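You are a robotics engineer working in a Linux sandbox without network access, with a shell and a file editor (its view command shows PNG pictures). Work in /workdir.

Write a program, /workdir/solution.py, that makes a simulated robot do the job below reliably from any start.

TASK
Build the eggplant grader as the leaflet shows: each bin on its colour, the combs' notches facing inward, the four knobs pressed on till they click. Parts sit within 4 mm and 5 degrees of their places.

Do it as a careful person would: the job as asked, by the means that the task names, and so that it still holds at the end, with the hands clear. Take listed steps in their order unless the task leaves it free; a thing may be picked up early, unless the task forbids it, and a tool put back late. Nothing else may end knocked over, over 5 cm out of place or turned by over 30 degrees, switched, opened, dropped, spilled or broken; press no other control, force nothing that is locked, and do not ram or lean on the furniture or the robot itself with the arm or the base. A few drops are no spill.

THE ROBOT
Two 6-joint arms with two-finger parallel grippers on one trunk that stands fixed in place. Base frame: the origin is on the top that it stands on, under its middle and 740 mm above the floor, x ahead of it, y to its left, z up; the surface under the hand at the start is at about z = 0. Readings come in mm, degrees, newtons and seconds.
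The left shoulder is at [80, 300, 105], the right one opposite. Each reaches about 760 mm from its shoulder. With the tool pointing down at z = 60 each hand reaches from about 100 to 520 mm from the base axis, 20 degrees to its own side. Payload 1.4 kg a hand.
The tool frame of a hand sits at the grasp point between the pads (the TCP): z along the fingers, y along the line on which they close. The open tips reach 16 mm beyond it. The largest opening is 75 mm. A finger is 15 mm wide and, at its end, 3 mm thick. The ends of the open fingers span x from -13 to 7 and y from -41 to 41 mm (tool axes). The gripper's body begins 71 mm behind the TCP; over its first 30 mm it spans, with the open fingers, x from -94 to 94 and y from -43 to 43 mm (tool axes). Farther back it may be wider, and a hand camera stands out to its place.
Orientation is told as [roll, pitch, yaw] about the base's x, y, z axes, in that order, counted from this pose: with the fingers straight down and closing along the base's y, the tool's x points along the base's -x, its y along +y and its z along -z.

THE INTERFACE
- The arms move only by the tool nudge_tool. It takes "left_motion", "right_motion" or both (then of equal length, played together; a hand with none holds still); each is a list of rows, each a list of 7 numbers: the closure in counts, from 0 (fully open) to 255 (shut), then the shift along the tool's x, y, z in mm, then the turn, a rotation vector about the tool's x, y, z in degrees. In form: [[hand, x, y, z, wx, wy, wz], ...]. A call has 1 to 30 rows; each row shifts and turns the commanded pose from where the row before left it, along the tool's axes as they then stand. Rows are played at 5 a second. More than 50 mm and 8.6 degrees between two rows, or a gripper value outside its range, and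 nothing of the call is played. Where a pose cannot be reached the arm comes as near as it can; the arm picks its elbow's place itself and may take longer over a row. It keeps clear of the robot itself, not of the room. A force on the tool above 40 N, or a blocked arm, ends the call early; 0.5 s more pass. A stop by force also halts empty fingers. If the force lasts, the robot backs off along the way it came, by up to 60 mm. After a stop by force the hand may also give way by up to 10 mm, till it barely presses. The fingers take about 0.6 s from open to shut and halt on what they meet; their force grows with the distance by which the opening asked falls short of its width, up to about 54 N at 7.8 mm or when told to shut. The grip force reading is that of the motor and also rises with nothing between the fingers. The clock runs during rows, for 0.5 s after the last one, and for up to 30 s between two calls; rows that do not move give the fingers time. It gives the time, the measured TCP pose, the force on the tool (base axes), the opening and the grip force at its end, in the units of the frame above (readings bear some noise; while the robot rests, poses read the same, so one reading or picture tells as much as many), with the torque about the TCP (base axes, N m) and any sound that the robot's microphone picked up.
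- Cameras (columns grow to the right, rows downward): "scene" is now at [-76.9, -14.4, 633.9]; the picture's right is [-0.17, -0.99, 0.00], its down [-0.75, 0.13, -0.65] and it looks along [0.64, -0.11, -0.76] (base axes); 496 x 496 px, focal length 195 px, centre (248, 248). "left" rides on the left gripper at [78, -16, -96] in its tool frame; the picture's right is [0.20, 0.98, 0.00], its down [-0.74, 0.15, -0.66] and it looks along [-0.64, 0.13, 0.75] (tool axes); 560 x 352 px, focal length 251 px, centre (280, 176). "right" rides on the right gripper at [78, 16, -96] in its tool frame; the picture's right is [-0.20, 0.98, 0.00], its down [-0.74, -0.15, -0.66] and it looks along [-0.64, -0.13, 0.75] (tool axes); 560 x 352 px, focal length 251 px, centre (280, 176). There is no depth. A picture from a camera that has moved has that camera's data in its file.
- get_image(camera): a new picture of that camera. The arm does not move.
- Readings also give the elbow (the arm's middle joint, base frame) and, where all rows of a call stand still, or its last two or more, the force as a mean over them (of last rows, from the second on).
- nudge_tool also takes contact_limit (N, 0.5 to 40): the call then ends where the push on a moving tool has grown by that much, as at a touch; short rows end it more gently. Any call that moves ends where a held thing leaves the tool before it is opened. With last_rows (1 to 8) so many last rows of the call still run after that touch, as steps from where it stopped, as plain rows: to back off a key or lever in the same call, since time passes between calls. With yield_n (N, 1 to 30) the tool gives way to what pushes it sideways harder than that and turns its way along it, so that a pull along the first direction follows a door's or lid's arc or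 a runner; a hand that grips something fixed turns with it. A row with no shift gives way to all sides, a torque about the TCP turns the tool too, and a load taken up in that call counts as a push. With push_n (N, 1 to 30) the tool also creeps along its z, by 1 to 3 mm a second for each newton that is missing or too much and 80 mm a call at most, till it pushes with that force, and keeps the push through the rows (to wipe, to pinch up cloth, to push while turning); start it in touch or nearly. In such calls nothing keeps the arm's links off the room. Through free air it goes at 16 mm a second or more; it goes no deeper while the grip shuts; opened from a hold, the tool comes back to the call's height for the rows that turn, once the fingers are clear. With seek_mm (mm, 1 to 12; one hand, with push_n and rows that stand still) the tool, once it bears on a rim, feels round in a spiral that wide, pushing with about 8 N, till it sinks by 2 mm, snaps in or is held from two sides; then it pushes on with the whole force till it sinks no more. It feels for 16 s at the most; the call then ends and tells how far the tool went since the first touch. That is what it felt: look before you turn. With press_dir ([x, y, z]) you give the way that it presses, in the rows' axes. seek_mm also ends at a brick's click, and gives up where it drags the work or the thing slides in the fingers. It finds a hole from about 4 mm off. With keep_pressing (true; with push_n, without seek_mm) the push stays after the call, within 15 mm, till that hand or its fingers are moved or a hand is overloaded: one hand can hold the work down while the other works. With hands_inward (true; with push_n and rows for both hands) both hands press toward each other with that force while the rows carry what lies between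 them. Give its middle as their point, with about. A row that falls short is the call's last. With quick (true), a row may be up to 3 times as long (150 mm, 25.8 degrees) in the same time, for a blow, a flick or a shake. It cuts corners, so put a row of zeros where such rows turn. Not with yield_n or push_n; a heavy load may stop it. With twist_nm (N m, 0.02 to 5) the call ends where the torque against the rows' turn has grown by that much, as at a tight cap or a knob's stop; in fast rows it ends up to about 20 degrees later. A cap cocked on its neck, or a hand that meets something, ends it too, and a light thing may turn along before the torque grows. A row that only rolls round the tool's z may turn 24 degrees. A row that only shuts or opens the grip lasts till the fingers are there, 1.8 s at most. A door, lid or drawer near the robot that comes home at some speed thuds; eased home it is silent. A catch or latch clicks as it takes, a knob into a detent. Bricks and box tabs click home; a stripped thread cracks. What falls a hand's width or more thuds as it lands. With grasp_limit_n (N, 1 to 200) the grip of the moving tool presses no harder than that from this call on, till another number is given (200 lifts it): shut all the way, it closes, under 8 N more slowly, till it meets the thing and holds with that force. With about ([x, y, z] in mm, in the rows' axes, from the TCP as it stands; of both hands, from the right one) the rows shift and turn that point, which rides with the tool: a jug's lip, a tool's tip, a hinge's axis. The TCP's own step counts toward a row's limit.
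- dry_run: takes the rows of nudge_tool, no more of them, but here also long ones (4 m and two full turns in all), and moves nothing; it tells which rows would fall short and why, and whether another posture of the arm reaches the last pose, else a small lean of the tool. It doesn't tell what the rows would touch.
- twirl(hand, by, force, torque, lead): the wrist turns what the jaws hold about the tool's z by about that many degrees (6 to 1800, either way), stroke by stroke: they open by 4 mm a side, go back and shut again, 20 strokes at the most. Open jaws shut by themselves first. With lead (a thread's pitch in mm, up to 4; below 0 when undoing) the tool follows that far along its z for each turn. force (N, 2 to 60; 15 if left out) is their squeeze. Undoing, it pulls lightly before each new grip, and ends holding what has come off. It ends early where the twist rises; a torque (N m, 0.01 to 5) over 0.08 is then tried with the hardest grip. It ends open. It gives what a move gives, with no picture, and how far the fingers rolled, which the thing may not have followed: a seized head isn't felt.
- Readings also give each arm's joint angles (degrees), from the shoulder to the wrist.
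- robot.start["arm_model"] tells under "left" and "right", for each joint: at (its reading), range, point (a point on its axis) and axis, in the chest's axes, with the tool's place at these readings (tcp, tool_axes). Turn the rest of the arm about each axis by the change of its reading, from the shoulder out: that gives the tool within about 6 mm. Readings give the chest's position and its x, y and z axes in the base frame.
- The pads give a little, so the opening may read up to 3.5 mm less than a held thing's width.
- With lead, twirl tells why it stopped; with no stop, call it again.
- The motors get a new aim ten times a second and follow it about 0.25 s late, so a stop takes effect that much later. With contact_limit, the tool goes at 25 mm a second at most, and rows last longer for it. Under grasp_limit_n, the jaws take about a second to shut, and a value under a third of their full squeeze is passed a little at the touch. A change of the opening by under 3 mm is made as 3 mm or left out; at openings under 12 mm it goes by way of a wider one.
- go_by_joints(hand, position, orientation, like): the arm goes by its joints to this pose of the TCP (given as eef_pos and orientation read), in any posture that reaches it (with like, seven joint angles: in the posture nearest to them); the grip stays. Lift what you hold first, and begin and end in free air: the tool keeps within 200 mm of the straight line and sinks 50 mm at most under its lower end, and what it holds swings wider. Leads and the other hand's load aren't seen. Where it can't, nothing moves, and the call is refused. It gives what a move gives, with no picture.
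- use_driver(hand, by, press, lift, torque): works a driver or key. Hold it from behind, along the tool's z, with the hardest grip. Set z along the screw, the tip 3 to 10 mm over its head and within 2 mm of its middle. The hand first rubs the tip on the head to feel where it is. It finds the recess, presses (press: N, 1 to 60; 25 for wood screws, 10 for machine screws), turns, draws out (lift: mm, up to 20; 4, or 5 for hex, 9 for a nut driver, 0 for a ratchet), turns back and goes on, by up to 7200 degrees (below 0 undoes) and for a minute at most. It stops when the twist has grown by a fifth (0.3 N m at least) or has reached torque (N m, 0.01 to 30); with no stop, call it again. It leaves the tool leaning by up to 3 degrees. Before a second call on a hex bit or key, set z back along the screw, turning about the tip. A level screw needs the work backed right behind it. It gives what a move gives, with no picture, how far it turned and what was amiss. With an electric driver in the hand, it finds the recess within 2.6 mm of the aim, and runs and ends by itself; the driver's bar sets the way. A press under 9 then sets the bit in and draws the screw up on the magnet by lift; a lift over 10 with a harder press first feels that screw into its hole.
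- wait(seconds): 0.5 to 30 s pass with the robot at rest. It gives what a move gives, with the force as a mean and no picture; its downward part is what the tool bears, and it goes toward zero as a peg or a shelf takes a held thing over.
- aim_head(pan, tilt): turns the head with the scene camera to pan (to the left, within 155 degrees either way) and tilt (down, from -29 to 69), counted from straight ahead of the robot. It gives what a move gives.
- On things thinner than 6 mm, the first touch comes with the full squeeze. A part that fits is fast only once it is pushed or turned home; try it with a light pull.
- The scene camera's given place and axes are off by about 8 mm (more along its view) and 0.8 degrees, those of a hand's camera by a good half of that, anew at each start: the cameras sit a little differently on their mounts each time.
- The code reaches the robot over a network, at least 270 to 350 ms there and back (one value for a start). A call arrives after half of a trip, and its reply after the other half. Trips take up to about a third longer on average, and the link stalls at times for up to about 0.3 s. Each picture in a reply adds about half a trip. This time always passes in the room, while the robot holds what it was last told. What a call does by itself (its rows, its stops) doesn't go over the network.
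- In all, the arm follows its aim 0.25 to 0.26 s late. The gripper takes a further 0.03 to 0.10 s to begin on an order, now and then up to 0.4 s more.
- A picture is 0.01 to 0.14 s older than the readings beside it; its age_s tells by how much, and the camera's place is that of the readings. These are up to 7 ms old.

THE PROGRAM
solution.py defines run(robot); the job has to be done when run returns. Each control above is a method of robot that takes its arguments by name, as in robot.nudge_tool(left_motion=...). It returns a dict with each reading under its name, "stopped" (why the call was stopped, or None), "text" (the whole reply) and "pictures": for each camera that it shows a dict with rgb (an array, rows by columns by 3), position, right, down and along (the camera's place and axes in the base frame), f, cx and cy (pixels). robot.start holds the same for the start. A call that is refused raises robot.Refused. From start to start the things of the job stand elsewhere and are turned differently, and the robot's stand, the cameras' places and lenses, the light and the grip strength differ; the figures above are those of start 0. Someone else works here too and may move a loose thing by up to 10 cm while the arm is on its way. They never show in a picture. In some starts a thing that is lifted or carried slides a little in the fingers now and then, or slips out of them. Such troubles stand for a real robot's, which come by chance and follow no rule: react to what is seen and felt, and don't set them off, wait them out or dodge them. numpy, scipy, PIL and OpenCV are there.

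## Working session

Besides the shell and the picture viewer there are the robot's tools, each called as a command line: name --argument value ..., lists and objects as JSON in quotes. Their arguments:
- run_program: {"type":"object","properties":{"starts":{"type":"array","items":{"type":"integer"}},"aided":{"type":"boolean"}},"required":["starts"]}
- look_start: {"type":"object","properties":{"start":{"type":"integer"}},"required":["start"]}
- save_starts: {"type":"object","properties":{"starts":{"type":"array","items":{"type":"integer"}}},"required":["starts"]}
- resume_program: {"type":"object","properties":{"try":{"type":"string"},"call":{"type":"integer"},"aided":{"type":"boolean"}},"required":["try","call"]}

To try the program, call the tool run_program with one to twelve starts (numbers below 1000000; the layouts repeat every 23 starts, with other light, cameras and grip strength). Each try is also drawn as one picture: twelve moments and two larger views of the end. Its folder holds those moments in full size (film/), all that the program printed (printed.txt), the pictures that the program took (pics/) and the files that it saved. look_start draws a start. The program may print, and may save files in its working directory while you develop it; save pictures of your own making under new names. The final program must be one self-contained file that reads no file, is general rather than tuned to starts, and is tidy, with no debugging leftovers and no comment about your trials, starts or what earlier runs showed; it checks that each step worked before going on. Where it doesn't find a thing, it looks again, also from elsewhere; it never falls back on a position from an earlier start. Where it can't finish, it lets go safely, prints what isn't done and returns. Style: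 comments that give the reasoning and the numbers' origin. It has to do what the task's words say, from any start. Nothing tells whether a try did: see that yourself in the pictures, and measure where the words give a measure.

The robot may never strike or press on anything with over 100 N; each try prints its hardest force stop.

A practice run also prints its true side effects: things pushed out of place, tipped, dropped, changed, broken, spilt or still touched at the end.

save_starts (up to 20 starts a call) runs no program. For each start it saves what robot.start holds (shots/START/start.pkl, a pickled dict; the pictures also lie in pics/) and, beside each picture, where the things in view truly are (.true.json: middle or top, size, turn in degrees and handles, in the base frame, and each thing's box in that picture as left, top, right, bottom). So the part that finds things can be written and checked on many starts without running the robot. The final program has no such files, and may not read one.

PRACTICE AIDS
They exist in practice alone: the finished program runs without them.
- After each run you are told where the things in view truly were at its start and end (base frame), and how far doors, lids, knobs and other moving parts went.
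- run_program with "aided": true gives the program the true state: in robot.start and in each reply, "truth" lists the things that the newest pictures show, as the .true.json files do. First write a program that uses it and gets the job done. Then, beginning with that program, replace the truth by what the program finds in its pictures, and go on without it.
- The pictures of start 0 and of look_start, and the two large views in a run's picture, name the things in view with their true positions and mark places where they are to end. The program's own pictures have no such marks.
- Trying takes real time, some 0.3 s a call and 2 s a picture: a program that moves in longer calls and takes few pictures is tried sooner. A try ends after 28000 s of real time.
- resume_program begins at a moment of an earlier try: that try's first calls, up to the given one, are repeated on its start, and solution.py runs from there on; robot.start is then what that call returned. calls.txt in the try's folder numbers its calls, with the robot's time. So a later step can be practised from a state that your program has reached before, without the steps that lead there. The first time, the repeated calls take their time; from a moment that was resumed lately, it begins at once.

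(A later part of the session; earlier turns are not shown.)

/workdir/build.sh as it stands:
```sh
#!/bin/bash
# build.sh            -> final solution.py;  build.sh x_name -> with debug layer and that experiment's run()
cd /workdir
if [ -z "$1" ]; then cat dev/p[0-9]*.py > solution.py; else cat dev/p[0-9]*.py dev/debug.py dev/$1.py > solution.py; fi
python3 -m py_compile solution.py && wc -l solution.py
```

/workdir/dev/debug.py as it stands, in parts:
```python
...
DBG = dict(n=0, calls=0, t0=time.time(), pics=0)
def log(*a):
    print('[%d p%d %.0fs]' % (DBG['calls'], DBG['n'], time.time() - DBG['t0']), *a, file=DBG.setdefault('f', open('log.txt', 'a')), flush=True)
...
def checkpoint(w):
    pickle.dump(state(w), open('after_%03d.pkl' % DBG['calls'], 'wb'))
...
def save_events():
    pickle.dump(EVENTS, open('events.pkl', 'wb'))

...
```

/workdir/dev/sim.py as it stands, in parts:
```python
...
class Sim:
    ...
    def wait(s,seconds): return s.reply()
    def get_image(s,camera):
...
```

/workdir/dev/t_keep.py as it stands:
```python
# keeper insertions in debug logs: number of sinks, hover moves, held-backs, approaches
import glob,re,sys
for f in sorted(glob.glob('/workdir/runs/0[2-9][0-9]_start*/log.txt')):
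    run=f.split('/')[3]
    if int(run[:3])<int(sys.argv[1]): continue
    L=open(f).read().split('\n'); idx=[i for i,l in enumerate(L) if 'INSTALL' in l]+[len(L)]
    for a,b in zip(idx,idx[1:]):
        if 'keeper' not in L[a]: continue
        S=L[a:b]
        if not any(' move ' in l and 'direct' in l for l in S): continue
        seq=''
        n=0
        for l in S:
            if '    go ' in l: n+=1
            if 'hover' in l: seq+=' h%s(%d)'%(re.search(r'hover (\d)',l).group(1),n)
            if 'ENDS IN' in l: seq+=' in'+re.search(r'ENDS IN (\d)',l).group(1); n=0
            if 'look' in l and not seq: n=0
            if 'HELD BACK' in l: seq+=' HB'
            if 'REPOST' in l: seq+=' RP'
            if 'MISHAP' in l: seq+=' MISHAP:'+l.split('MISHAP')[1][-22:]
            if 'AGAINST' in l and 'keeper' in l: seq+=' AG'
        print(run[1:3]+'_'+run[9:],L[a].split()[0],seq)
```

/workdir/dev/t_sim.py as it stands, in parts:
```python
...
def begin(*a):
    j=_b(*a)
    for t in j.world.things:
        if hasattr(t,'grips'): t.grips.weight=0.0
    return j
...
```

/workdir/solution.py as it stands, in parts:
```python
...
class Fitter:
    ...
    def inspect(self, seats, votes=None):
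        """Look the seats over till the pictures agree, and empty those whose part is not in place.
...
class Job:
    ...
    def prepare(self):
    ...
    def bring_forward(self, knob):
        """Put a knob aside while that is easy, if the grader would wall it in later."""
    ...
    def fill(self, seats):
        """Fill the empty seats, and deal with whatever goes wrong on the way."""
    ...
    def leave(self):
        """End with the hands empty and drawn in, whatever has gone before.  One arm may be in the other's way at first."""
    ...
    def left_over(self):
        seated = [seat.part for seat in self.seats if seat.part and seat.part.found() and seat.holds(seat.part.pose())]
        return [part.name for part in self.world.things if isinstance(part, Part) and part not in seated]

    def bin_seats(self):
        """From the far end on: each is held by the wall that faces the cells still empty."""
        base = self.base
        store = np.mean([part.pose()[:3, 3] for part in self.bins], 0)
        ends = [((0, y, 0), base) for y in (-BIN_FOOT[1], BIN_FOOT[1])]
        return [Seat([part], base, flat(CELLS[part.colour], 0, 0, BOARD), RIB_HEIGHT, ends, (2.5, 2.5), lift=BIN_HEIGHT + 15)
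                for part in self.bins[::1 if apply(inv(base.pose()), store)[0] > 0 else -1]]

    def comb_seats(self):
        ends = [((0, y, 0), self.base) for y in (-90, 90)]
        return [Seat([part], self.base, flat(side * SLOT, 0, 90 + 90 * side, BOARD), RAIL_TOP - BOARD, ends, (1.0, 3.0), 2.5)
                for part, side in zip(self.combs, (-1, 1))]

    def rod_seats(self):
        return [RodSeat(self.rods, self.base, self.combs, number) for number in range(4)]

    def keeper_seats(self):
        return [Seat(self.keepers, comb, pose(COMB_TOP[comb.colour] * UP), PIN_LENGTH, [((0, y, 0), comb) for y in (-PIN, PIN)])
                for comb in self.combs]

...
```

```bash
cd /workdir && cat dev/p50_arm.py
```

```text
# ---------------------------------------------------------------------------
# An arm: where its tool truly is, and how to get it somewhere
# ---------------------------------------------------------------------------

# The true joint angles differ from the read ones (degrees; from pictures of a known board) by
JOINT_OFFSET = [2.0, 2.0, 2.0, 3.0, 2.5, 3.0]        # a fixed amount,
SAG = np.array([0, 0.06, 0.16, 0.15, 0.4, 0.4])      # this much for each N m of weight,
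DRIFT = np.array([0.15, 0.15, 0.2, 0.25, 0.2, 0.25])  # a rest that changes with the posture,
PLAY = np.array([0.12, 0.03, 0.03, 0.04, 0.06, 0.08])  # and backlash, anew after each move.
LINK_MASSES = (1.4, 1.0, 0.5, 0.9)                   # kg: upper arm, forearm, wrist, hand
FRICTION_LAG = [0.2, 0.35, 0.35, 0.4, 0.3, 0.3]      # degrees that a joint trails its command
MOST_LEAD = np.array([0.5, 0.6, 0.7, 1.0, 0.8, 1.0])  # degrees that may be learnt on top of that
STIFFNESS = np.radians([80, 80, 80, 10, 10, 10])     # N m a degree, from pressing on the table
PUSH_STEP = 2.5                                      # N a row: the joints keep pace with each other
LEAST_PUSH = 8.0                                     # N: a smaller force reading may be the joints' friction
SLIP = np.array([1, 0.1, 1, 0.2, 1, 0.2])            # a held thing slides along the pads (tool axes)
PIVOT = np.array([0.2, 0.05, 0.2, 0.2, 1.5, 0.2])    # but a light touch only turns it between them


class Mishap(Exception):
    """A step did not go as planned."""


def weight_moments(hand, q):
    """Moment of the arm's own weight about each joint (N m)."""
    T, points, axes = chain(hand, q)
    centres = [points[1:3].mean(0), points[2:4].mean(0), points[3], apply(T, (-44, 0, -110))]
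    moments = np.zeros(6)
    for centre, mass, last in zip(centres, LINK_MASSES, (1, 2, 3, 5)):
        about = np.cross(centre - points, -9.81e-3 * mass * UP)
        moments[:last + 1] += (about * axes).sum(1)[:last + 1]
    return moments


class Arm:
    """Joint angles are the true ones unless they are called read."""

    def __init__(self, robot, belief, hand, on_reply):
        self.robot, self.belief, self.name, self.on_reply = robot, belief, hand, on_reply
        self.picture = Picture(robot.start["pictures"][hand])
        self.command = read_pose(robot.start, hand)
        self.command_known = False
        self.given_mount = inv(self.command) @ self.picture.camera
        self.read = read_joints(robot.start, hand)
        self.closure = 0
        self.held, self.held_width = None, 0.0
        self.offset = belief.add(JOINT_OFFSET)
        self.sag = belief.add(0.6 * SAG + 0.03)
        self.foot = belief.add([4, 4, 5, 0.8, 0.8, 0])
        self.drift = belief.add(DRIFT)
        self.play = belief.add(PLAY)
        self.tool = belief.add([0.7, 0.7, 1.5, 0.15, 0.15, 0.15])
        self.mount = belief.add([3, 3, 6, 0.5, 0.5, 0.5])        # as the interface tells
        self.lead = np.zeros(6)                                  # what the command needs on top
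        self.lag = np.array(FRICTION_LAG)
        self.lift = self.lifting = 0.0                           # upward force of the fingers: wanted, commanded
        self.note(robot.start)

    # --- where it is

    def note(self, reading):
        self._note_pose(read_pose(reading, self.name), read_joints(reading, self.name))
        self.width = reading[self.name + "_width"]
        self.force = np.array(reading[self.name + "_wrist_force"], float)

    def note_picture(self, picture):
        self.picture = picture
        self._note_pose(picture.camera @ inv(self.given_mount), self.read)

    def _note_pose(self, T, otherwise):
        read = ik(self.name, T)                                  # finer than the angles' own reading
        if np.isnan(read).any():
            read = otherwise
        moved = np.abs(read - self.read).max()
        if moved > 0.2:
            self.belief.fade(self.drift, np.exp(-(moved / 40) ** 1.5), DRIFT)
            self.belief.fade(self.play, np.exp(-moved), PLAY)
            if self.held:
                self.held.loosen(SLIP * min(0.08 + 0.02 * moved, 0.6))
        self.read, self.moments = read, weight_moments(self.name, read)

    def error(self, x, moments):
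        return x[self.offset] + x[self.drift] + x[self.play] + (SAG + x[self.sag]) * moments

    def joints(self, x=None):
        return self.read + self.error(self.belief.x if x is None else x, self.moments)

    def flange(self, x=None):
        return twist((self.belief.x if x is None else x)[self.tool])

    def root(self, x=None):
        axis = pose(ARM_AXIS[self.name])
        return axis @ twist((self.belief.x if x is None else x)[self.foot]) @ inv(axis)

    def pose(self, x=None):
        return self.root(x) @ fk(self.name, self.joints(x)) @ self.flange(x)

    def chain(self, q):
        """As chain(), with all that is known about this arm."""
        root, (T, points, axes) = self.root(), chain(self.name, q)
        return root @ T @ self.flange(), apply(root, points), axes @ root[:3, :3].T

    def lens(self, x=None):
        """The camera in the tool's axes."""
        return self.given_mount @ twist((self.belief.x if x is None else x)[self.mount])

    def camera(self, x=None):
        return self.pose(x) @ self.lens(x)

    def used(self):
        return np.r_[self.offset, self.sag, self.foot, self.drift, self.play, self.tool, self.mount]

    def shake(self, share=1.0):
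        self.belief.loosen(self.drift, share * DRIFT)

    def solve(self, T):
        return ik(self.name, inv(self.root()) @ T @ inv(self.flange()))

    def gripping(self):
        return self.width > self.held_width / 2

    def opening(self):
        return round(4 * float(self.width)) / 4

    @contextmanager
    def imagined_at(self, q):
        """For as long as this lasts, believe that the joints are at q."""
        read, self.read = self.read, self.read + q - self.joints()
        try:
            yield
        finally:
            self.read = read

    def balls(self):
        """Balls that cover the arm as it stands, in the base frame: links first, fingers last."""
        hand = hand_balls(self.name, self.opening())
        return np.r_[link_balls(*self.chain(self.joints())[1:]),
                     np.c_[apply(self.pose(), hand[:, :3]), hand[:, 3]]]

    # --- moving

    def _send(self, rows, **options):
        """Play rows; false if they were cut short."""
        for first in range(0, len(rows), 30):
            reply = self.robot.nudge_tool(**{self.name + "_motion": rows[first:first + 30]}, **options)
            self.on_reply(reply)
            cut_short = reply["stopped"] or "out of reach" in reply["text"]
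            if cut_short:
                # If the tool still pushes, the command lies far beyond it: the hand would drop there on opening.
                self.lifting = -self.force[2] if self.force[2] > LEAST_PUSH else max(self.lifting, 0.0)
                self.command, self.command_known = fk(self.name, self.read + self._giving(self.read, self.lifting)), False
                self._fix_command()
            if self.held and not self.gripping():
                raise Mishap(f"the {self.held.name} slipped out")
            if cut_short:
                return False
        return True

    def _row(self, step=np.eye(4)):
        return [self.closure] + untwist(step).tolist()

    def _giving(self, q, lifting):
        """Degrees by which the joints give under an upward force of the fingers."""
        T, points, axes = chain(self.name, q)
        return (np.cross(apply(T, PINCH * UP) - points, lifting * UP) * axes).sum(1) / 1000 / STIFFNESS

    def _follow(self, path, **options):
        """Lead the joints along a path, ahead of it by what friction and load hold them back."""
        rows, before = [], self.joints()
        for q in path:
            read = q - self.error(self.belief.x, weight_moments(self.name, q))
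            way = np.tanh((q - before) / 0.1)
            before = np.clip(before, q - 0.5, q + 0.5)
            self.lifting += np.clip(self.lift - self.lifting, -PUSH_STEP, PUSH_STEP)
            ahead = self.lead + self.lag * way + self._giving(q, self.lifting)
            start, self.command = self.command, fk(self.name, read + ahead)
            shift, angle = gap(start, self.command)
            count = int(max(shift / 45, angle / 8)) + 1          # a row may have 50 mm and 8.6 degrees
            poses = [blend(start, self.command, k / count) for k in range(count + 1)]
            rows += [self._row(inv(a) @ b) for a, b in zip(poses, poses[1:])]
        return self._send(rows + [self._row()] * 2, **options), read - self.read, way

    def _learn(self, short, way):
        """Free joints need under a degree.  If they seem to need more, the command is not what it is taken for:
        steps add up their rounding, and the robot cuts small ones short near its body without a word."""
        self.command_known &= np.abs(short).max() < 1.5 and (np.abs(self.lead + 0.45 * short) < MOST_LEAD).all()
        short = np.clip(short, -1, 1)
        self.lead = np.clip(self.lead + 0.45 * short, -MOST_LEAD, MOST_LEAD)
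        self.lag = np.clip(self.lag + 0.1 * short * way, 0.1, 0.5)

    def _fix_command(self):
        """Rows are steps from the command, so it has to be known; go_by_joints sets it outright, and ends any push."""
        lifting = max(self.lifting, 0.0)
        T = fk(self.name, self.read + self._giving(self.read, lifting))
        angles = Rotation.from_matrix(T[:3, :3] @ DOWN).as_euler("xyz", degrees=True)
        with suppress(self.robot.Refused):
            self.on_reply(self.robot.go_by_joints(hand=self.name, position=T[:3, 3].tolist(), orientation=angles.tolist()))
            self.command, self.command_known, self.lead, self.lifting = T, True, np.zeros(6), lifting

    def run_through(self, corners):
        """Go along straight lines in joint space, through free air.  False if it does not get there."""
        if not self.command_known:
            self._fix_command()
        path, start = [], self.joints()
        for end in corners:
            # Gently off and gently to rest, so that the arm doesn't cut corners or shake its load
            count = int(np.ceil(1.4 * max(sweep(self.name, start, end) / 36, np.abs(end - start).max() / 7)))
            shares = 0.5 - 0.5 * np.cos(np.pi * np.arange(1, count + 2) / (count + 1))
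            path += [start + s * (end - start) for s in shares]
            start = end
        done, short, way = self._follow(path)
        if done:
            self._learn(short, way)
        return done and np.abs(short).max() < 2

    def go(self, T, step=10.0, free=True, **options):
        """Take the tool straight to T, by step mm a row.  Unless free, it may be held back."""
        start = self.pose()
        shift, angle = gap(start, T)
        count = int(max(shift / step, angle * 4 / step, abs(self.lift - self.lifting) / PUSH_STEP)) + 1
        path = self.solve(np.array([blend(start, T, k / count) for k in range(1, count + 1)]))
        if joint_room(path).min() < -3:
            return False
        done, short, way = self._follow(path, **options)
        if done and free:
            self._learn(short, way)
        return done

    def settle(self, T, within, tries=4):
        """Go to T, and again while friction leaves the tool farther off than within.  Gives how far (mm)."""
        for _ in range(tries):
            done = self.go(T)
            shift, angle = gap(self.pose(), T)
            if not done or max(shift, 1.5 * angle) < within:
                break
        return shift

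    def open_to(self, opening):
        closure = int(round(255 * (1 - opening / FULL_OPENING)))
        if closure != self.closure:
            self.closure = closure
            self._send([self._row()] * 3)


def sweep(hand, a, b):
    """About how far the tool, or what it holds, goes between two sets of joint angles (mm)."""
    T = fk(hand, np.linspace(a, b, 6))
    return sum(shift + 1.5 * angle for shift, angle in map(gap, T, T[1:]))
```

```bash
cd /workdir && rm -rf old/dev_ctx15c && mkdir old/dev_ctx15c && cp dev/p[0-9]*.py old/dev_ctx15c/ && cat > dev/x_keep.py <<'E'
CAP = 800
def run(robot):
    job = begin(robot)
    try:
        job.prepare()
        checkpoint(job.world)
        for knob in job.knobs: job.bring_forward(knob)
        bins = job.bin_seats()
        for seats in (bins, bins + job.comb_seats(), job.rod_seats(), job.keeper_seats()):
            job.seats.update(seats)
            for _ in range(3):
                job.fill(seats); job.fitter.inspect(seats)
                if all(seat.part for seat in seats): break
            checkpoint(job.world); log('STEP DONE')
        job.leave()
        print('DONE', job.left_over(), end=' ')
    except Exception:
        print(traceback.format_exc()[-300:]); log(traceback.format_exc())
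    save_events()
    print('calls', DBG['calls'])
E
./build.sh x_keep
```

```text
3255 solution.py
```

run_program --starts '[162,185,208,231]' --aided true

```text
start 162: the program ran to its end; ended at 1185 s after 547 calls; force stops 0; side effects: none; picture: runs/049_start162/film.png
truly, at the start (base frame, mm): grader base middle [327.0, -106.0, 16.0], turned -96.0 degrees; size bin middle [245.0, -436.0, 20.0], turned -83.0 degrees; size bin middle [315.0, -338.0, 20.0], turned -88.0 degrees; size bin middle [156.0, -586.0, 20.0], turned -20.0 degrees; size bin middle [416.0, -444.0, 20.0], turned -90.0 degrees; tall comb middle [277.0, 163.0, 72.0], turned -90.0 degrees; keeper bar middle [248.0, 239.0, 7.0], turned -102.0 degrees; short comb middle [277.0, 109.0, 60.0], turned -90.0 degrees; keeper bar middle [272.0, 367.0, 7.0], turned -131.0 degrees; grading rod middle [552.0, 236.0, 18.0], turned -168.0 degrees; grading rod middle [582.0, 242.0, 18.0], turned -168.0 degrees; grading rod middle [613.0, 248.0, 18.0], turned -168.0 degrees; grading rod middle [643.0, 254.0, 18.0], turned -168.0 degrees; push knob middle [501.0, -262.0, 9.0], turned -34.0 degrees; push knob middle [625.0, -425.0, 9.0], turned 104.0 degrees; push knob middle [502.0, -119.0, 9.0], turned 154.0 degrees
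truly, at the end (base frame, mm): grader base middle [327.0, -106.0, 16.0], turned -96.0 degrees; size bin middle [336.0, -15.0, 32.0], turned -96.0 degrees; size bin middle [331.0, -75.0, 32.0], turned -96.0 degrees; size bin middle [322.0, -136.0, 32.0], turned 84.0 degrees; size bin middle [317.0, -197.0, 32.0], turned 83.0 degrees; tall comb middle [342.0, 32.0, 76.0], turned -96.0 degrees; keeper bar middle [312.0, -244.0, 99.0], turned 84.0 degrees; short comb middle [312.0, -244.0, 64.0], turned -96.0 degrees; keeper bar middle [341.0, 32.0, 124.0], turned -96.0 degrees; grading rod middle [265.0, -101.0, 97.0], turned 19.0 degrees; grading rod middle [306.0, -105.0, 97.0], turned 142.0 degrees; grading rod middle [389.0, -111.0, 97.0], turned 30.0 degrees; grading rod middle [346.0, -109.0, 97.0], turned 145.0 degrees; push knob middle [625.0, -425.0, 9.0], turned 104.0 degrees; push knob middle [502.0, -119.0, 9.0], turned 154.0 degrees; comb holder middle [277.0, 136.0, 11.0], turned -91.0 degrees
DONE ['knob', 'knob', 'knob', 'knob'] calls 547

start 185: the program ran to its end; ended at 1209 s after 565 calls; force stops 0; side effects: none; picture: runs/049_start185/film.png
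truly, at the start (base frame, mm): grader base middle [327.0, -106.0, 16.0], turned -96.0 degrees; size bin middle [245.0, -436.0, 20.0], turned -83.0 degrees; size bin middle [315.0, -338.0, 20.0], turned -88.0 degrees; size bin middle [156.0, -586.0, 20.0], turned -20.0 degrees; size bin middle [416.0, -444.0, 20.0], turned -90.0 degrees; tall comb middle [277.0, 163.0, 72.0], turned -90.0 degrees; keeper bar middle [248.0, 239.0, 7.0], turned -102.0 degrees; short comb middle [277.0, 109.0, 60.0], turned -90.0 degrees; keeper bar middle [272.0, 367.0, 7.0], turned -131.0 degrees; grading rod middle [552.0, 236.0, 18.0], turned -168.0 degrees; grading rod middle [582.0, 242.0, 18.0], turned -168.0 degrees; grading rod middle [613.0, 248.0, 18.0], turned -168.0 degrees; grading rod middle [643.0, 254.0, 18.0], turned -168.0 degrees; push knob middle [501.0, -262.0, 9.0], turned -34.0 degrees; push knob middle [625.0, -425.0, 9.0], turned 104.0 degrees; push knob middle [502.0, -119.0, 9.0], turned 154.0 degrees
truly, at the end (base frame, mm): grader base middle [327.0, -106.0, 16.0], turned -96.0 degrees; size bin middle [337.0, -15.0, 32.0], turned -96.0 degrees; size bin middle [331.0, -76.0, 32.0], turned -96.0 degrees; size bin middle [322.0, -135.0, 32.0], turned 83.0 degrees; size bin middle [316.0, -197.0, 32.0], turned 84.0 degrees; tall comb middle [342.0, 32.0, 76.0], turned -96.0 degrees; keeper bar middle [312.0, -244.0, 99.0], turned 84.0 degrees; short comb middle [313.0, -244.0, 64.0], turned -96.0 degrees; keeper bar middle [343.0, 31.0, 124.0], turned -96.0 degrees; grading rod middle [265.0, -101.0, 97.0], turned 19.0 degrees; grading rod middle [348.0, -107.0, 98.0], turned 145.0 degrees; grading rod middle [389.0, -113.0, 97.0], turned 64.0 degrees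; grading rod middle [308.0, -104.0, 97.0], turned 162.0 degrees; push knob middle [501.0, -262.0, 9.0], turned -34.0 degrees; push knob middle [625.0, -425.0, 9.0], turned 104.0 degrees; push knob middle [502.0, -119.0, 9.0], turned 154.0 degrees
DONE ['knob', 'knob', 'knob', 'knob'] calls 565

start 208: the program ran to its end; ended at 1237 s after 563 calls; force stops 0; side effects: none; picture: runs/049_start208/film.png
truly, at the start (base frame, mm): grader base middle [327.0, -106.0, 16.0], turned -96.0 degrees; size bin middle [245.0, -436.0, 20.0], turned -83.0 degrees; size bin middle [315.0, -338.0, 20.0], turned -88.0 degrees; size bin middle [156.0, -586.0, 20.0], turned -20.0 degrees; size bin middle [416.0, -444.0, 20.0], turned -90.0 degrees; tall comb middle [277.0, 163.0, 72.0], turned -90.0 degrees; keeper bar middle [248.0, 239.0, 7.0], turned -102.0 degrees; short comb middle [277.0, 109.0, 60.0], turned -90.0 degrees; keeper bar middle [272.0, 367.0, 7.0], turned -131.0 degrees; grading rod middle [552.0, 236.0, 18.0], turned -168.0 degrees; grading rod middle [582.0, 242.0, 18.0], turned -168.0 degrees; grading rod middle [613.0, 248.0, 18.0], turned -168.0 degrees; grading rod middle [643.0, 254.0, 18.0], turned -168.0 degrees; push knob middle [501.0, -262.0, 9.0], turned -34.0 degrees; push knob middle [625.0, -425.0, 9.0], turned 104.0 degrees; push knob middle [502.0, -119.0, 9.0], turned 154.0 degrees
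truly, at the end (base frame, mm): grader base middle [327.0, -106.0, 16.0], turned -96.0 degrees; size bin middle [337.0, -15.0, 32.0], turned -96.0 degrees; size bin middle [331.0, -76.0, 32.0], turned -96.0 degrees; size bin middle [324.0, -135.0, 32.0], turned 84.0 degrees; size bin middle [318.0, -197.0, 32.0], turned 84.0 degrees; tall comb middle [342.0, 32.0, 76.0], turned -96.0 degrees; keeper bar middle [313.0, -244.0, 99.0], turned 84.0 degrees; short comb middle [313.0, -244.0, 64.0], turned -96.0 degrees; keeper bar middle [341.0, 32.0, 124.0], turned -96.0 degrees; grading rod middle [265.0, -101.0, 97.0], turned 20.0 degrees; grading rod middle [307.0, -105.0, 97.0], turned 162.0 degrees; grading rod middle [388.0, -113.0, 97.0], turned 63.0 degrees; grading rod middle [349.0, -108.0, 98.0], turned 179.0 degrees; push knob middle [625.0, -425.0, 9.0], turned 104.0 degrees; comb holder middle [277.0, 135.0, 11.0], turned -90.0 degrees; rod rest middle [597.0, 245.0, 9.0], turned -78.0 degrees
the rod slipped out; trying anew
the keeper bar slipped out; trying anew
DONE ['knob', 'knob', 'knob', 'knob'] calls 563

start 231: the program ran to its end; ended at 1153 s after 511 calls; force stops 0; side effects: none; picture: runs/049_start231/film.png
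truly, at the start (base frame, mm): grader base middle [327.0, -106.0, 16.0], turned -96.0 degrees; size bin middle [245.0, -436.0, 20.0], turned -83.0 degrees; size bin middle [315.0, -338.0, 20.0], turned -88.0 degrees; size bin middle [156.0, -586.0, 20.0], turned -20.0 degrees; size bin middle [416.0, -444.0, 20.0], turned -90.0 degrees; tall comb middle [277.0, 163.0, 72.0], turned -90.0 degrees; keeper bar middle [248.0, 239.0, 7.0], turned -102.0 degrees; short comb middle [277.0, 109.0, 60.0], turned -90.0 degrees; keeper bar middle [272.0, 367.0, 7.0], turned -131.0 degrees; grading rod middle [552.0, 236.0, 18.0], turned -168.0 degrees; grading rod middle [582.0, 242.0, 18.0], turned -168.0 degrees; grading rod middle [613.0, 248.0, 18.0], turned -168.0 degrees; grading rod middle [643.0, 254.0, 18.0], turned -168.0 degrees; push knob middle [501.0, -262.0, 9.0], turned -34.0 degrees; push knob middle [625.0, -425.0, 9.0], turned 104.0 degrees; push knob middle [502.0, -119.0, 9.0], turned 154.0 degrees
truly, at the end (base frame, mm): grader base middle [327.0, -106.0, 16.0], turned -96.0 degrees; size bin middle [338.0, -16.0, 32.0], turned -96.0 degrees; size bin middle [330.0, -76.0, 32.0], turned -96.0 degrees; size bin middle [326.0, -136.0, 32.0], turned 84.0 degrees; size bin middle [318.0, -196.0, 32.0], turned 84.0 degrees; tall comb middle [342.0, 32.0, 76.0], turned -96.0 degrees; keeper bar middle [312.0, -244.0, 99.0], turned 84.0 degrees; short comb middle [313.0, -244.0, 64.0], turned -96.0 degrees; keeper bar middle [341.0, 33.0, 124.0], turned -96.0 degrees; grading rod middle [306.0, -105.0, 97.0], turned 142.0 degrees; grading rod middle [266.0, -101.0, 97.0], turned 19.0 degrees; grading rod middle [388.0, -111.0, 98.0], turned 91.0 degrees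; grading rod middle [348.0, -108.0, 98.0], turned 145.0 degrees; push knob middle [501.0, -262.0, 9.0], turned -34.0 degrees; push knob middle [625.0, -425.0, 9.0], turned 104.0 degrees; push knob middle [502.0, -119.0, 9.0], turned 154.0 degrees
DONE ['knob', 'knob', 'knob', 'knob'] calls 511
```

```bash
cd /workdir && python3 dev/t_keep.py 49; cat > solution.py <<'E'
def run(robot):
    r = robot.get_image(camera="left")
    t = r.get("truth")
    t = t.get("things") if isinstance(t, dict) else t
    for x in t:
        if x["name"] in ("keeper bar", "short comb") and x["centre"][1] < -150:
            print({k: x[k] for k in ("name", "centre", "yaw", "tilt", "foot_top_z")})
    print(r["right_eef_pos"], r["right_orientation"], r["right_wrist_force"], r["right_width"], r["right_finger_force"])
E
sed -n 1,330p dev/p70_plan.py | awk '/def blur/,/def way_out/' | head -120
```

```text
49_162 [413  h0(0) in1 h1(3) in2
49_162 [483  h0(0) in1 h1(5) in2
49_185 [436  h0(0) HB in0 h0(4) in1 h1(1) in2
49_185 [516  h0(0) in1 h1(3) in2
49_208 [417  h0(0) in1 h1(7) in2
49_208 [488  MISHAP:keeper bar slipped out
49_208 [512  h0(0) in1 h1(3) in2
49_231 [398  h0(0) in1 h1(4) in2
49_231 [463  h0(0) in1 h1(1) in2
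    def blur(self, eye, thing, ends):
        """For each (point, other thing): how unsure a picture leaves the point's place on the other (3 x 3)."""
        world = self.world
        outline = world.outline(eye, [thing] + list({other for _, other in ends if other}))
        known = np.diag(spread(4, 4, 3, 3) ** -2)
        well_inside = eye.picture.inside(outline.pixels, 25)      # the view will not be just as planned

        def unsure(what, frame):
            rows = (outline.body == world.numbers([what])[0]) & well_inside
            return np.linalg.inv(outline.information(rows, frame) + known)[:3, :3]

        frames = [inv(eye.camera()) @ pose(apply(thing.pose(), point)) for point, _ in ends]
        return np.array([unsure(thing, frame) + (unsure(other, frame) if other else 0)
                         for frame, (_, other) in zip(frames, ends)])

    def best_views(self, arm, targets, distances, thing, ends, besides=None, unlike=(), **options):
        """Views of these targets; first those that add most to what the camera besides shows of the ends."""
        given = np.linalg.inv(self.blur(besides, thing, ends)) if besides else 0

        def rated(q):
            with arm.imagined_at(q):
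                unsure = np.linalg.inv(np.linalg.inv(self.blur(arm, thing, ends)) + given)
            way = np.linalg.norm((q - arm.joints()) * JOINT_WEIGHT)
            return np.einsum("nii,i->", unsure, [1, 1, 0.4]) * (1 + way / 1500), tuple(q)

        views = np.concatenate([self.views(arm, target, distances, unlike, **options) for target in targets])
        best = sorted(map(rated, self.random.permutation(views)[:50 if besides else 30]))
        for width in (5.0, 3.0) if besides and best else ():
            near = np.repeat([q for _, q in best[:3]], 20, axis=0) + self.random.normal(0, width, (20 * len(best[:3]), 6))
            best = sorted(best + list(map(rated, self.random.permutation(self._clear_ones(arm, near, **options))[:18])))
        return [np.array(q) for _, q in best]

    # --- grasps

    def _strain(self, arm, tools, lift):
        """A cost for working at these tool poses, by the nearness of joint stops; infinite if out of reach.

        The fingers have to point downward, and one that lies under the part is a last resort.
        """
        room = np.min([joint_room(arm.solve(T)) for T in (tools, backed(tools), raised(tools, lift))], 0)
        costs = 2 * ramp(room, 18, 3) ** 2 + 12 * (np.abs(tools[:, 2, 1]) > 0.75)
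        return np.where((room > 3) & (tools[:, 2, 2] < -0.48), costs, np.inf)

    def _crowding(self, arm, tools, part, opening, failures=()):
        """A cost for the nearness of other things to the hand, at these poses and on the way there.

        Each time that no Move was found, they may be nearer: the hand's balls stand out of it by up to 8 mm.
        """
        least = max(2.0 - 2 * failures.count(None), -8.0)
        q = arm.solve(np.array([backed(tools, back) for back in (0, 20, BACK_OFF)]))
        with self.world.other(arm).imagined_at(REST):
            others = self.world.other(arm).balls()[:3]
        room = self.clearance(arm, q, opening, [part], floor=-8, others=others).reshape(3, -1).min(0)
        return np.where((room > least) & above_table(arm, tools, opening),
                        2 * ramp(room, 9, 2) + 3 * np.maximum(2 - room, 0), np.inf)

    def _taking(self, arm, part, T):
        """Costs of the grasps for a part at T, the things around left aside."""
        return part.grips.costs + self._strain(arm, T @ part.grips.poses, 35)

    def _costs(self, arm, part, taking, seat):
        """Costs [alike, grasp] of putting a part into a seat, added to those of taking it."""
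        there = seat.pose() @ part.grips.alike[:, None] @ part.grips.poses
        # A rod that was taken from one side and is put down from the other has its fingers askew.
        costs = taking + (there[..., 2, 1] / 0.6) ** 2
        costs[np.isfinite(costs)] += self._strain(arm, there[np.isfinite(costs)], seat.lift)
        return costs

    def ease(self, part, T, seat):
        return min(self._costs(arm, part, self._taking(arm, part, T), seat).min() for arm in self.world.arms)

    def direct(self, part, T, seat, failures=()):
        """The cheapest Move that takes a part from T to a seat in one grasp, or None.  It avoids grasps that have failed."""
        grips, moves = part.grips, []
        for arm in self.world.arms:
            taking = np.where(above_table(arm, T @ grips.poses, grips.wide), self._taking(arm, part, T), np.inf)
            costs = self._costs(arm, part, taking, seat)
            for grasp in (failed.grasp for failed in failures if failed and failed.arm is arm):
                costs += 3 * np.exp(-np.linalg.norm(grips.poses[:, :3, :3] - grasp[:3, :3], axis=(1, 2)) ** 2 / 0.2)
            usable = np.argsort(costs.min(0))[:min(np.isfinite(costs.min(0)).sum(), 250)]
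            if not len(usable):
                continue
            costs = costs[:, usable] + self._crowding(arm, T @ grips.poses[usable], part, grips.wide, failures)
            best = np.argsort(costs, axis=None)[:min(np.isfinite(costs).sum(), 250)]
            if not len(best):
                continue
            alike, grasp = np.unravel_index(best, costs.shape)
            there = seat.pose() @ grips.alike[alike] @ grips.poses[usable[grasp]]
            total = costs[alike, grasp] + self._crowding(arm, there, part, grips.loose)
            k = total.argmin()
            if np.isfinite(total[k]):
                moves.append(Move(total[k], arm, grips.poses[usable[grasp[k]]], grips.alike[alike[k]], seat))
        return min(moves, key=lambda move: move.cost, default=None)

    def free_spots(self, part, count):
        """Seats for a part on the table, with room around."""
        world, height = self.world, -part.shape.low[2]
        spots = np.array([flat(*v, height) for v in self.random.uniform([110, -480, 0], [540, 380, 360], (count, 3))])
        points = placed(spots, part.grips.outline)
        room = np.min([shape.distance(apply(inv(T), points), 40).min(1) for shape, T in
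                       [(t.shape, t.pose()) for t in world.known() if t is not part] + [(world.stand, np.eye(4))]], 0)
        room = np.minimum(room, (np.array(FREE_AREA)[:, 1] - 30 - points[..., :2]).min((1, 2)))
        return [Seat([part], None, T, 0.0, [((0, 0, 0), None)], (12.0, 12.0))
                for T in spots[(room > 25) & (points[..., 0].min(1) > 40)]]

    def put_down_spot(self, arm):
        """The nearest good Seat on the table for what the arm holds, or None.  It need not be upright there."""
        part, spots, costs = arm.held, [], []
        grasp, balls = inv(part.relative()), hand_balls(arm.name, part.grips.loose)
        for spot in self.free_spots(part, 1500):
            tilt = self.random.choice([0, 25, 60, 90, 120]) if part.topples else 0
            drop = max(1.5 - placed(spot.tilted(tilt, 0).T @ grasp, balls)[:, 2].min(), 0)      # the hand may reach below it
            spots.append(spot.tilted(tilt, drop))
            costs.append(tilt / 45 + drop / 3)
        tools = np.reshape([spot.T for spot in spots], (-1, 4, 4)) @ grasp
        costs = costs + self._strain(arm, tools, 35) + np.linalg.norm(tools[:, :3, 3] - arm.pose()[:3, 3], axis=1) / 200
        return next((spots[k] for k in np.argsort(costs)[:60] if np.isfinite(costs[k])
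                     and np.isfinite(self._crowding(arm, tools[[k]], part, part.grips.loose))), None)

    def tip(self, part):
```

resume_program --try "048_start162" --call 506 --aided true

```text
start 162: the program crashed; ended at 1084 s after 1 calls; force stops 0; side effects: gr keeper0 is still touched; picture: runs/050_start162/film.png
truly, at the start (base frame, mm): grader base middle [327.0, -106.0, 16.0], turned -96.0 degrees; size bin middle [245.0, -436.0, 20.0], turned -83.0 degrees; size bin middle [315.0, -338.0, 20.0], turned -88.0 degrees; size bin middle [156.0, -586.0, 20.0], turned -20.0 degrees; size bin middle [416.0, -444.0, 20.0], turned -90.0 degrees; tall comb middle [277.0, 163.0, 72.0], turned -90.0 degrees; keeper bar middle [248.0, 239.0, 7.0], turned -102.0 degrees; short comb middle [277.0, 109.0, 60.0], turned -90.0 degrees; keeper bar middle [272.0, 367.0, 7.0], turned -131.0 degrees; grading rod middle [552.0, 236.0, 18.0], turned -168.0 degrees; grading rod middle [582.0, 242.0, 18.0], turned -168.0 degrees; grading rod middle [613.0, 248.0, 18.0], turned -168.0 degrees; grading rod middle [643.0, 254.0, 18.0], turned -168.0 degrees; push knob middle [501.0, -262.0, 9.0], turned -34.0 degrees; push knob middle [625.0, -425.0, 9.0], turned 104.0 degrees; push knob middle [502.0, -119.0, 9.0], turned 154.0 degrees
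truly, at the end (base frame, mm): grader base middle [327.0, -106.0, 16.0], turned -96.0 degrees; size bin middle [335.0, -16.0, 32.0], turned -96.0 degrees; size bin middle [330.0, -76.0, 32.0], turned -96.0 degrees; size bin middle [325.0, -136.0, 32.0], turned 84.0 degrees; size bin middle [317.0, -198.0, 32.0], turned 84.0 degrees; tall comb middle [341.0, 32.0, 76.0], turned -96.0 degrees; keeper bar middle [312.0, -243.0, 130.0], turned 83.0 degrees; short comb middle [313.0, -244.0, 64.0], turned -96.0 degrees; keeper bar middle [341.0, 32.0, 124.0], turned -96.0 degrees; grading rod middle [265.0, -101.0, 97.0], turned 19.0 degrees; grading rod middle [347.0, -107.0, 98.0], turned 145.0 degrees; grading rod middle [388.0, -114.0, 97.0], turned 75.0 degrees; grading rod middle [307.0, -105.0, 97.0], turned 162.0 degrees; push knob middle [501.0, -262.0, 9.0], turned -34.0 degrees; push knob middle [502.0, -119.0, 9.0], turned 154.0 degrees; push knob middle [359.0, -573.0, 9.0], turned 143.0 degrees
{'name': 'keeper bar', 'centre': [312.0, -243.0, 130.0], 'yaw': 83.0, 'tilt': 4, 'foot_top_z': [120.0, 140.0]}
{'name': 'short comb', 'centre': [313.0, -244.0, 64.0], 'yaw': -96.0, 'tilt': 0, 'foot_top_z': [12.0, 116.0]}
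Traceback (most recent call last):
  File "solution.py", line 8, in run
    print(r["right_eef_pos"], r["right_orientation"], r["right_wrist_force"], r["right_width"], r["right_finger_force"])
          ~^^^^^^^^^^^^^^^^^
KeyError: 'right_eef_pos'
```

```bash
cd /workdir && cat > solution.py <<'E'
def run(robot):
    r = robot.get_image(camera="left")
    t = r.get("truth")
    t = t.get("things") if isinstance(t, dict) else t
    for x in t:
        if x["name"] in ("keeper bar", "short comb") and x["centre"][1] < -150:
            print({k: x[k] for k in ("name", "centre", "yaw", "tilt", "foot_top_z")})
    r = robot.wait(seconds=0.5)
    print(r["right_eef_pos"], r["right_orientation"], r["right_wrist_force"], r["right_width"], r["right_finger_force"])
E
python3 - <<'E'
import json,glob
for n in (551,556,602,604,609):
    f=glob.glob('/workdir/runs/048_start162/pics/%d_*.json'%n)[0];print(n,json.load(open(f)))
E
```

```text
551 {'position': [213.9, -221.2, 231.3], 'right': [0.2842, 0.9503, 0.1278], 'down': [0.5167, -0.264, 0.8145], 'along': [0.8077, -0.1655, -0.566], 'f': 251.0, 'cx': 280.0, 'cy': 176.0, 'age_s': 0.128}
556 {'position': [209.0, -220.6, 216.8], 'right': [0.2899, 0.9468, 0.14], 'down': [0.4844, -0.2713, 0.8317], 'along': [0.8255, -0.1734, -0.5373], 'f': 251.0, 'cx': 280.0, 'cy': 176.0, 'age_s': 0.103}
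602 {'position': [202.4, -218.9, 217.3], 'right': [0.2809, 0.9506, 0.1317], 'down': [0.4618, -0.2542, 0.8498], 'along': [0.8413, -0.1779, -0.5104], 'f': 251.0, 'cx': 280.0, 'cy': 176.0, 'age_s': 0.128}
604 {'position': [205.3, -222.2, 210.6], 'right': [0.285, 0.9443, 0.1645], 'down': [0.3822, -0.2694, 0.884], 'along': [0.879, -0.189, -0.4377], 'f': 251.0, 'cx': 280.0, 'cy': 176.0, 'age_s': 0.099}
609 {'position': [211.8, -224.3, 227.5], 'right': [0.315, 0.9297, 0.1908], 'down': [0.4333, -0.3197, 0.8427], 'along': [0.8444, -0.1828, -0.5035], 'f': 251.0, 'cx': 280.0, 'cy': 176.0, 'age_s': 0.13}
```

resume_program --try "048_start162" --call 508 --aided true

```text
start 162: the program ran to its end; ended at 1089 s after 2 calls; force stops 0; side effects: gr keeper0 is still touched; picture: runs/051_start162/film.png
truly, at the start (base frame, mm): grader base middle [327.0, -106.0, 16.0], turned -96.0 degrees; size bin middle [245.0, -436.0, 20.0], turned -83.0 degrees; size bin middle [315.0, -338.0, 20.0], turned -88.0 degrees; size bin middle [156.0, -586.0, 20.0], turned -20.0 degrees; size bin middle [416.0, -444.0, 20.0], turned -90.0 degrees; tall comb middle [277.0, 163.0, 72.0], turned -90.0 degrees; keeper bar middle [248.0, 239.0, 7.0], turned -102.0 degrees; short comb middle [277.0, 109.0, 60.0], turned -90.0 degrees; keeper bar middle [272.0, 367.0, 7.0], turned -131.0 degrees; grading rod middle [552.0, 236.0, 18.0], turned -168.0 degrees; grading rod middle [582.0, 242.0, 18.0], turned -168.0 degrees; grading rod middle [613.0, 248.0, 18.0], turned -168.0 degrees; grading rod middle [643.0, 254.0, 18.0], turned -168.0 degrees; push knob middle [501.0, -262.0, 9.0], turned -34.0 degrees; push knob middle [625.0, -425.0, 9.0], turned 104.0 degrees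; push knob middle [502.0, -119.0, 9.0], turned 154.0 degrees
truly, at the end (base frame, mm): grader base middle [327.0, -106.0, 16.0], turned -96.0 degrees; size bin middle [335.0, -16.0, 32.0], turned -96.0 degrees; size bin middle [330.0, -76.0, 32.0], turned -96.0 degrees; size bin middle [325.0, -136.0, 32.0], turned 84.0 degrees; size bin middle [317.0, -198.0, 32.0], turned 84.0 degrees; tall comb middle [341.0, 32.0, 76.0], turned -96.0 degrees; keeper bar middle [312.0, -243.0, 125.0], turned 83.0 degrees; short comb middle [313.0, -244.0, 64.0], turned -96.0 degrees; keeper bar middle [341.0, 32.0, 124.0], turned -96.0 degrees; grading rod middle [265.0, -101.0, 97.0], turned 19.0 degrees; grading rod middle [347.0, -107.0, 98.0], turned 145.0 degrees; grading rod middle [388.0, -114.0, 97.0], turned 73.0 degrees; grading rod middle [307.0, -105.0, 97.0], turned 162.0 degrees; push knob middle [501.0, -262.0, 9.0], turned -34.0 degrees; push knob middle [502.0, -119.0, 9.0], turned 154.0 degrees; push knob middle [359.0, -573.0, 9.0], turned 143.0 degrees
{'name': 'keeper bar', 'centre': [312.0, -244.0, 125.0], 'yaw': 83.0, 'tilt': 4, 'foot_top_z': [115.0, 135.0]}
{'name': 'short comb', 'centre': [313.0, -244.0, 64.0], 'yaw': -96.0, 'tilt': 0, 'foot_top_z': [12.0, 116.0]}
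[310.9, -240.0, 138.3] [5.3, -17.8, -7.1] [1.6, -0.3, 3.2] 15.0 50.2
```

resume_program --try "048_start162" --call 540 --aided true

```text
start 162: the program ran to its end; ended at 1137 s after 2 calls; force stops 0; side effects: gr keeper0 is still touched; picture: runs/052_start162/film.png
truly, at the start (base frame, mm): grader base middle [327.0, -106.0, 16.0], turned -96.0 degrees; size bin middle [245.0, -436.0, 20.0], turned -83.0 degrees; size bin middle [315.0, -338.0, 20.0], turned -88.0 degrees; size bin middle [156.0, -586.0, 20.0], turned -20.0 degrees; size bin middle [416.0, -444.0, 20.0], turned -90.0 degrees; tall comb middle [277.0, 163.0, 72.0], turned -90.0 degrees; keeper bar middle [248.0, 239.0, 7.0], turned -102.0 degrees; short comb middle [277.0, 109.0, 60.0], turned -90.0 degrees; keeper bar middle [272.0, 367.0, 7.0], turned -131.0 degrees; grading rod middle [552.0, 236.0, 18.0], turned -168.0 degrees; grading rod middle [582.0, 242.0, 18.0], turned -168.0 degrees; grading rod middle [613.0, 248.0, 18.0], turned -168.0 degrees; grading rod middle [643.0, 254.0, 18.0], turned -168.0 degrees; push knob middle [501.0, -262.0, 9.0], turned -34.0 degrees; push knob middle [625.0, -425.0, 9.0], turned 104.0 degrees; push knob middle [502.0, -119.0, 9.0], turned 154.0 degrees
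truly, at the end (base frame, mm): grader base middle [327.0, -106.0, 16.0], turned -96.0 degrees; size bin middle [335.0, -15.0, 32.0], turned -96.0 degrees; size bin middle [330.0, -75.0, 32.0], turned -96.0 degrees; size bin middle [325.0, -136.0, 32.0], turned 84.0 degrees; size bin middle [317.0, -198.0, 32.0], turned 84.0 degrees; tall comb middle [341.0, 33.0, 76.0], turned -96.0 degrees; keeper bar middle [312.0, -242.0, 117.0], turned 83.0 degrees; short comb middle [312.0, -244.0, 64.0], turned -96.0 degrees; keeper bar middle [341.0, 32.0, 124.0], turned -96.0 degrees; grading rod middle [265.0, -101.0, 97.0], turned 19.0 degrees; grading rod middle [347.0, -107.0, 97.0], turned 145.0 degrees; grading rod middle [387.0, -114.0, 97.0], turned 46.0 degrees; grading rod middle [307.0, -105.0, 97.0], turned 162.0 degrees; push knob middle [501.0, -262.0, 9.0], turned -34.0 degrees; push knob middle [502.0, -119.0, 9.0], turned 154.0 degrees; push knob middle [359.0, -573.0, 9.0], turned 143.0 degrees
{'name': 'keeper bar', 'centre': [312.0, -242.0, 117.0], 'yaw': 83.0, 'tilt': 4, 'foot_top_z': [104.0, 131.0]}
{'name': 'short comb', 'centre': [312.0, -244.0, 64.0], 'yaw': -96.0, 'tilt': 0, 'foot_top_z': [12.0, 116.0]}
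[311.3, -238.6, 129.0] [4.8, -19.2, -6.9] [0.1, -0.4, 6.1] 15.2 50.2
```

resume_program --try "048_start162" --call 543 --aided true

```text
start 162: the program ran to its end; ended at 1145 s after 2 calls; force stops 0; side effects: gr keeper0 is still touched; gr keeper0 does not stay where it was left; picture: runs/053_start162/film.png
truly, at the start (base frame, mm): grader base middle [327.0, -106.0, 16.0], turned -96.0 degrees; size bin middle [245.0, -436.0, 20.0], turned -83.0 degrees; size bin middle [315.0, -338.0, 20.0], turned -88.0 degrees; size bin middle [156.0, -586.0, 20.0], turned -20.0 degrees; size bin middle [416.0, -444.0, 20.0], turned -90.0 degrees; tall comb middle [277.0, 163.0, 72.0], turned -90.0 degrees; keeper bar middle [248.0, 239.0, 7.0], turned -102.0 degrees; short comb middle [277.0, 109.0, 60.0], turned -90.0 degrees; keeper bar middle [272.0, 367.0, 7.0], turned -131.0 degrees; grading rod middle [552.0, 236.0, 18.0], turned -168.0 degrees; grading rod middle [582.0, 242.0, 18.0], turned -168.0 degrees; grading rod middle [613.0, 248.0, 18.0], turned -168.0 degrees; grading rod middle [643.0, 254.0, 18.0], turned -168.0 degrees; push knob middle [501.0, -262.0, 9.0], turned -34.0 degrees; push knob middle [625.0, -425.0, 9.0], turned 104.0 degrees; push knob middle [502.0, -119.0, 9.0], turned 154.0 degrees
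truly, at the end (base frame, mm): grader base middle [327.0, -106.0, 16.0], turned -96.0 degrees; size bin middle [335.0, -15.0, 32.0], turned -96.0 degrees; size bin middle [330.0, -75.0, 32.0], turned -96.0 degrees; size bin middle [325.0, -136.0, 32.0], turned 84.0 degrees; size bin middle [317.0, -198.0, 32.0], turned 84.0 degrees; tall comb middle [341.0, 33.0, 76.0], turned -96.0 degrees; keeper bar middle [313.0, -243.0, 113.0], turned 83.0 degrees; short comb middle [313.0, -244.0, 64.0], turned -96.0 degrees; keeper bar middle [341.0, 33.0, 124.0], turned -96.0 degrees; grading rod middle [265.0, -101.0, 97.0], turned 19.0 degrees; grading rod middle [347.0, -106.0, 97.0], turned 145.0 degrees; grading rod middle [388.0, -114.0, 97.0], turned 43.0 degrees; grading rod middle [307.0, -105.0, 97.0], turned 162.0 degrees; push knob middle [501.0, -262.0, 9.0], turned -34.0 degrees; push knob middle [502.0, -119.0, 9.0], turned 154.0 degrees; push knob middle [359.0, -573.0, 9.0], turned 143.0 degrees
{'name': 'keeper bar', 'centre': [313.0, -243.0, 113.0], 'yaw': 83.0, 'tilt': 7, 'foot_top_z': [96.0, 131.0]}
{'name': 'short comb', 'centre': [313.0, -244.0, 64.0], 'yaw': -96.0, 'tilt': 0, 'foot_top_z': [12.0, 116.0]}
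[311.9, -239.2, 124.6] [5.3, -22.3, -7.5] [-2.6, -0.3, 13.4] 15.0 50.2
```

resume_program --try "048_start162" --call 544 --aided true

```text
start 162: the program ran to its end; ended at 1148 s after 2 calls; force stops 0; side effects: gr keeper0 is still touched; picture: runs/054_start162/film.png
truly, at the start (base frame, mm): grader base middle [327.0, -106.0, 16.0], turned -96.0 degrees; size bin middle [245.0, -436.0, 20.0], turned -83.0 degrees; size bin middle [315.0, -338.0, 20.0], turned -88.0 degrees; size bin middle [156.0, -586.0, 20.0], turned -20.0 degrees; size bin middle [416.0, -444.0, 20.0], turned -90.0 degrees; tall comb middle [277.0, 163.0, 72.0], turned -90.0 degrees; keeper bar middle [248.0, 239.0, 7.0], turned -102.0 degrees; short comb middle [277.0, 109.0, 60.0], turned -90.0 degrees; keeper bar middle [272.0, 367.0, 7.0], turned -131.0 degrees; grading rod middle [552.0, 236.0, 18.0], turned -168.0 degrees; grading rod middle [582.0, 242.0, 18.0], turned -168.0 degrees; grading rod middle [613.0, 248.0, 18.0], turned -168.0 degrees; grading rod middle [643.0, 254.0, 18.0], turned -168.0 degrees; push knob middle [501.0, -262.0, 9.0], turned -34.0 degrees; push knob middle [625.0, -425.0, 9.0], turned 104.0 degrees; push knob middle [502.0, -119.0, 9.0], turned 154.0 degrees
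truly, at the end (base frame, mm): grader base middle [327.0, -106.0, 16.0], turned -96.0 degrees; size bin middle [335.0, -15.0, 32.0], turned -96.0 degrees; size bin middle [330.0, -75.0, 32.0], turned -96.0 degrees; size bin middle [325.0, -136.0, 32.0], turned 84.0 degrees; size bin middle [317.0, -198.0, 32.0], turned 84.0 degrees; tall comb middle [341.0, 33.0, 76.0], turned -96.0 degrees; keeper bar middle [310.0, -244.0, 136.0], turned 83.0 degrees; short comb middle [307.0, -244.0, 87.0], turned -97.0 degrees; keeper bar middle [341.0, 32.0, 124.0], turned -96.0 degrees; grading rod middle [263.0, -100.0, 110.0], turned -15.0 degrees; grading rod middle [345.0, -107.0, 108.0], turned 171.0 degrees; grading rod middle [385.0, -114.0, 107.0], turned 9.0 degrees; grading rod middle [305.0, -105.0, 109.0], turned 171.0 degrees; push knob middle [501.0, -262.0, 9.0], turned -34.0 degrees; push knob middle [502.0, -119.0, 9.0], turned 154.0 degrees; push knob middle [359.0, -573.0, 9.0], turned 143.0 degrees
{'name': 'keeper bar', 'centre': [310.0, -244.0, 136.0], 'yaw': 83.0, 'tilt': 8, 'foot_top_z': [115.0, 158.0]}
{'name': 'short comb', 'centre': [307.0, -244.0, 87.0], 'yaw': -97.0, 'tilt': 2, 'foot_top_z': [31.0, 143.0]}
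[309.2, -240.1, 149.0] [4.2, -20.2, -7.0] [-0.4, 0.0, -4.2] 15.0 50.2
```

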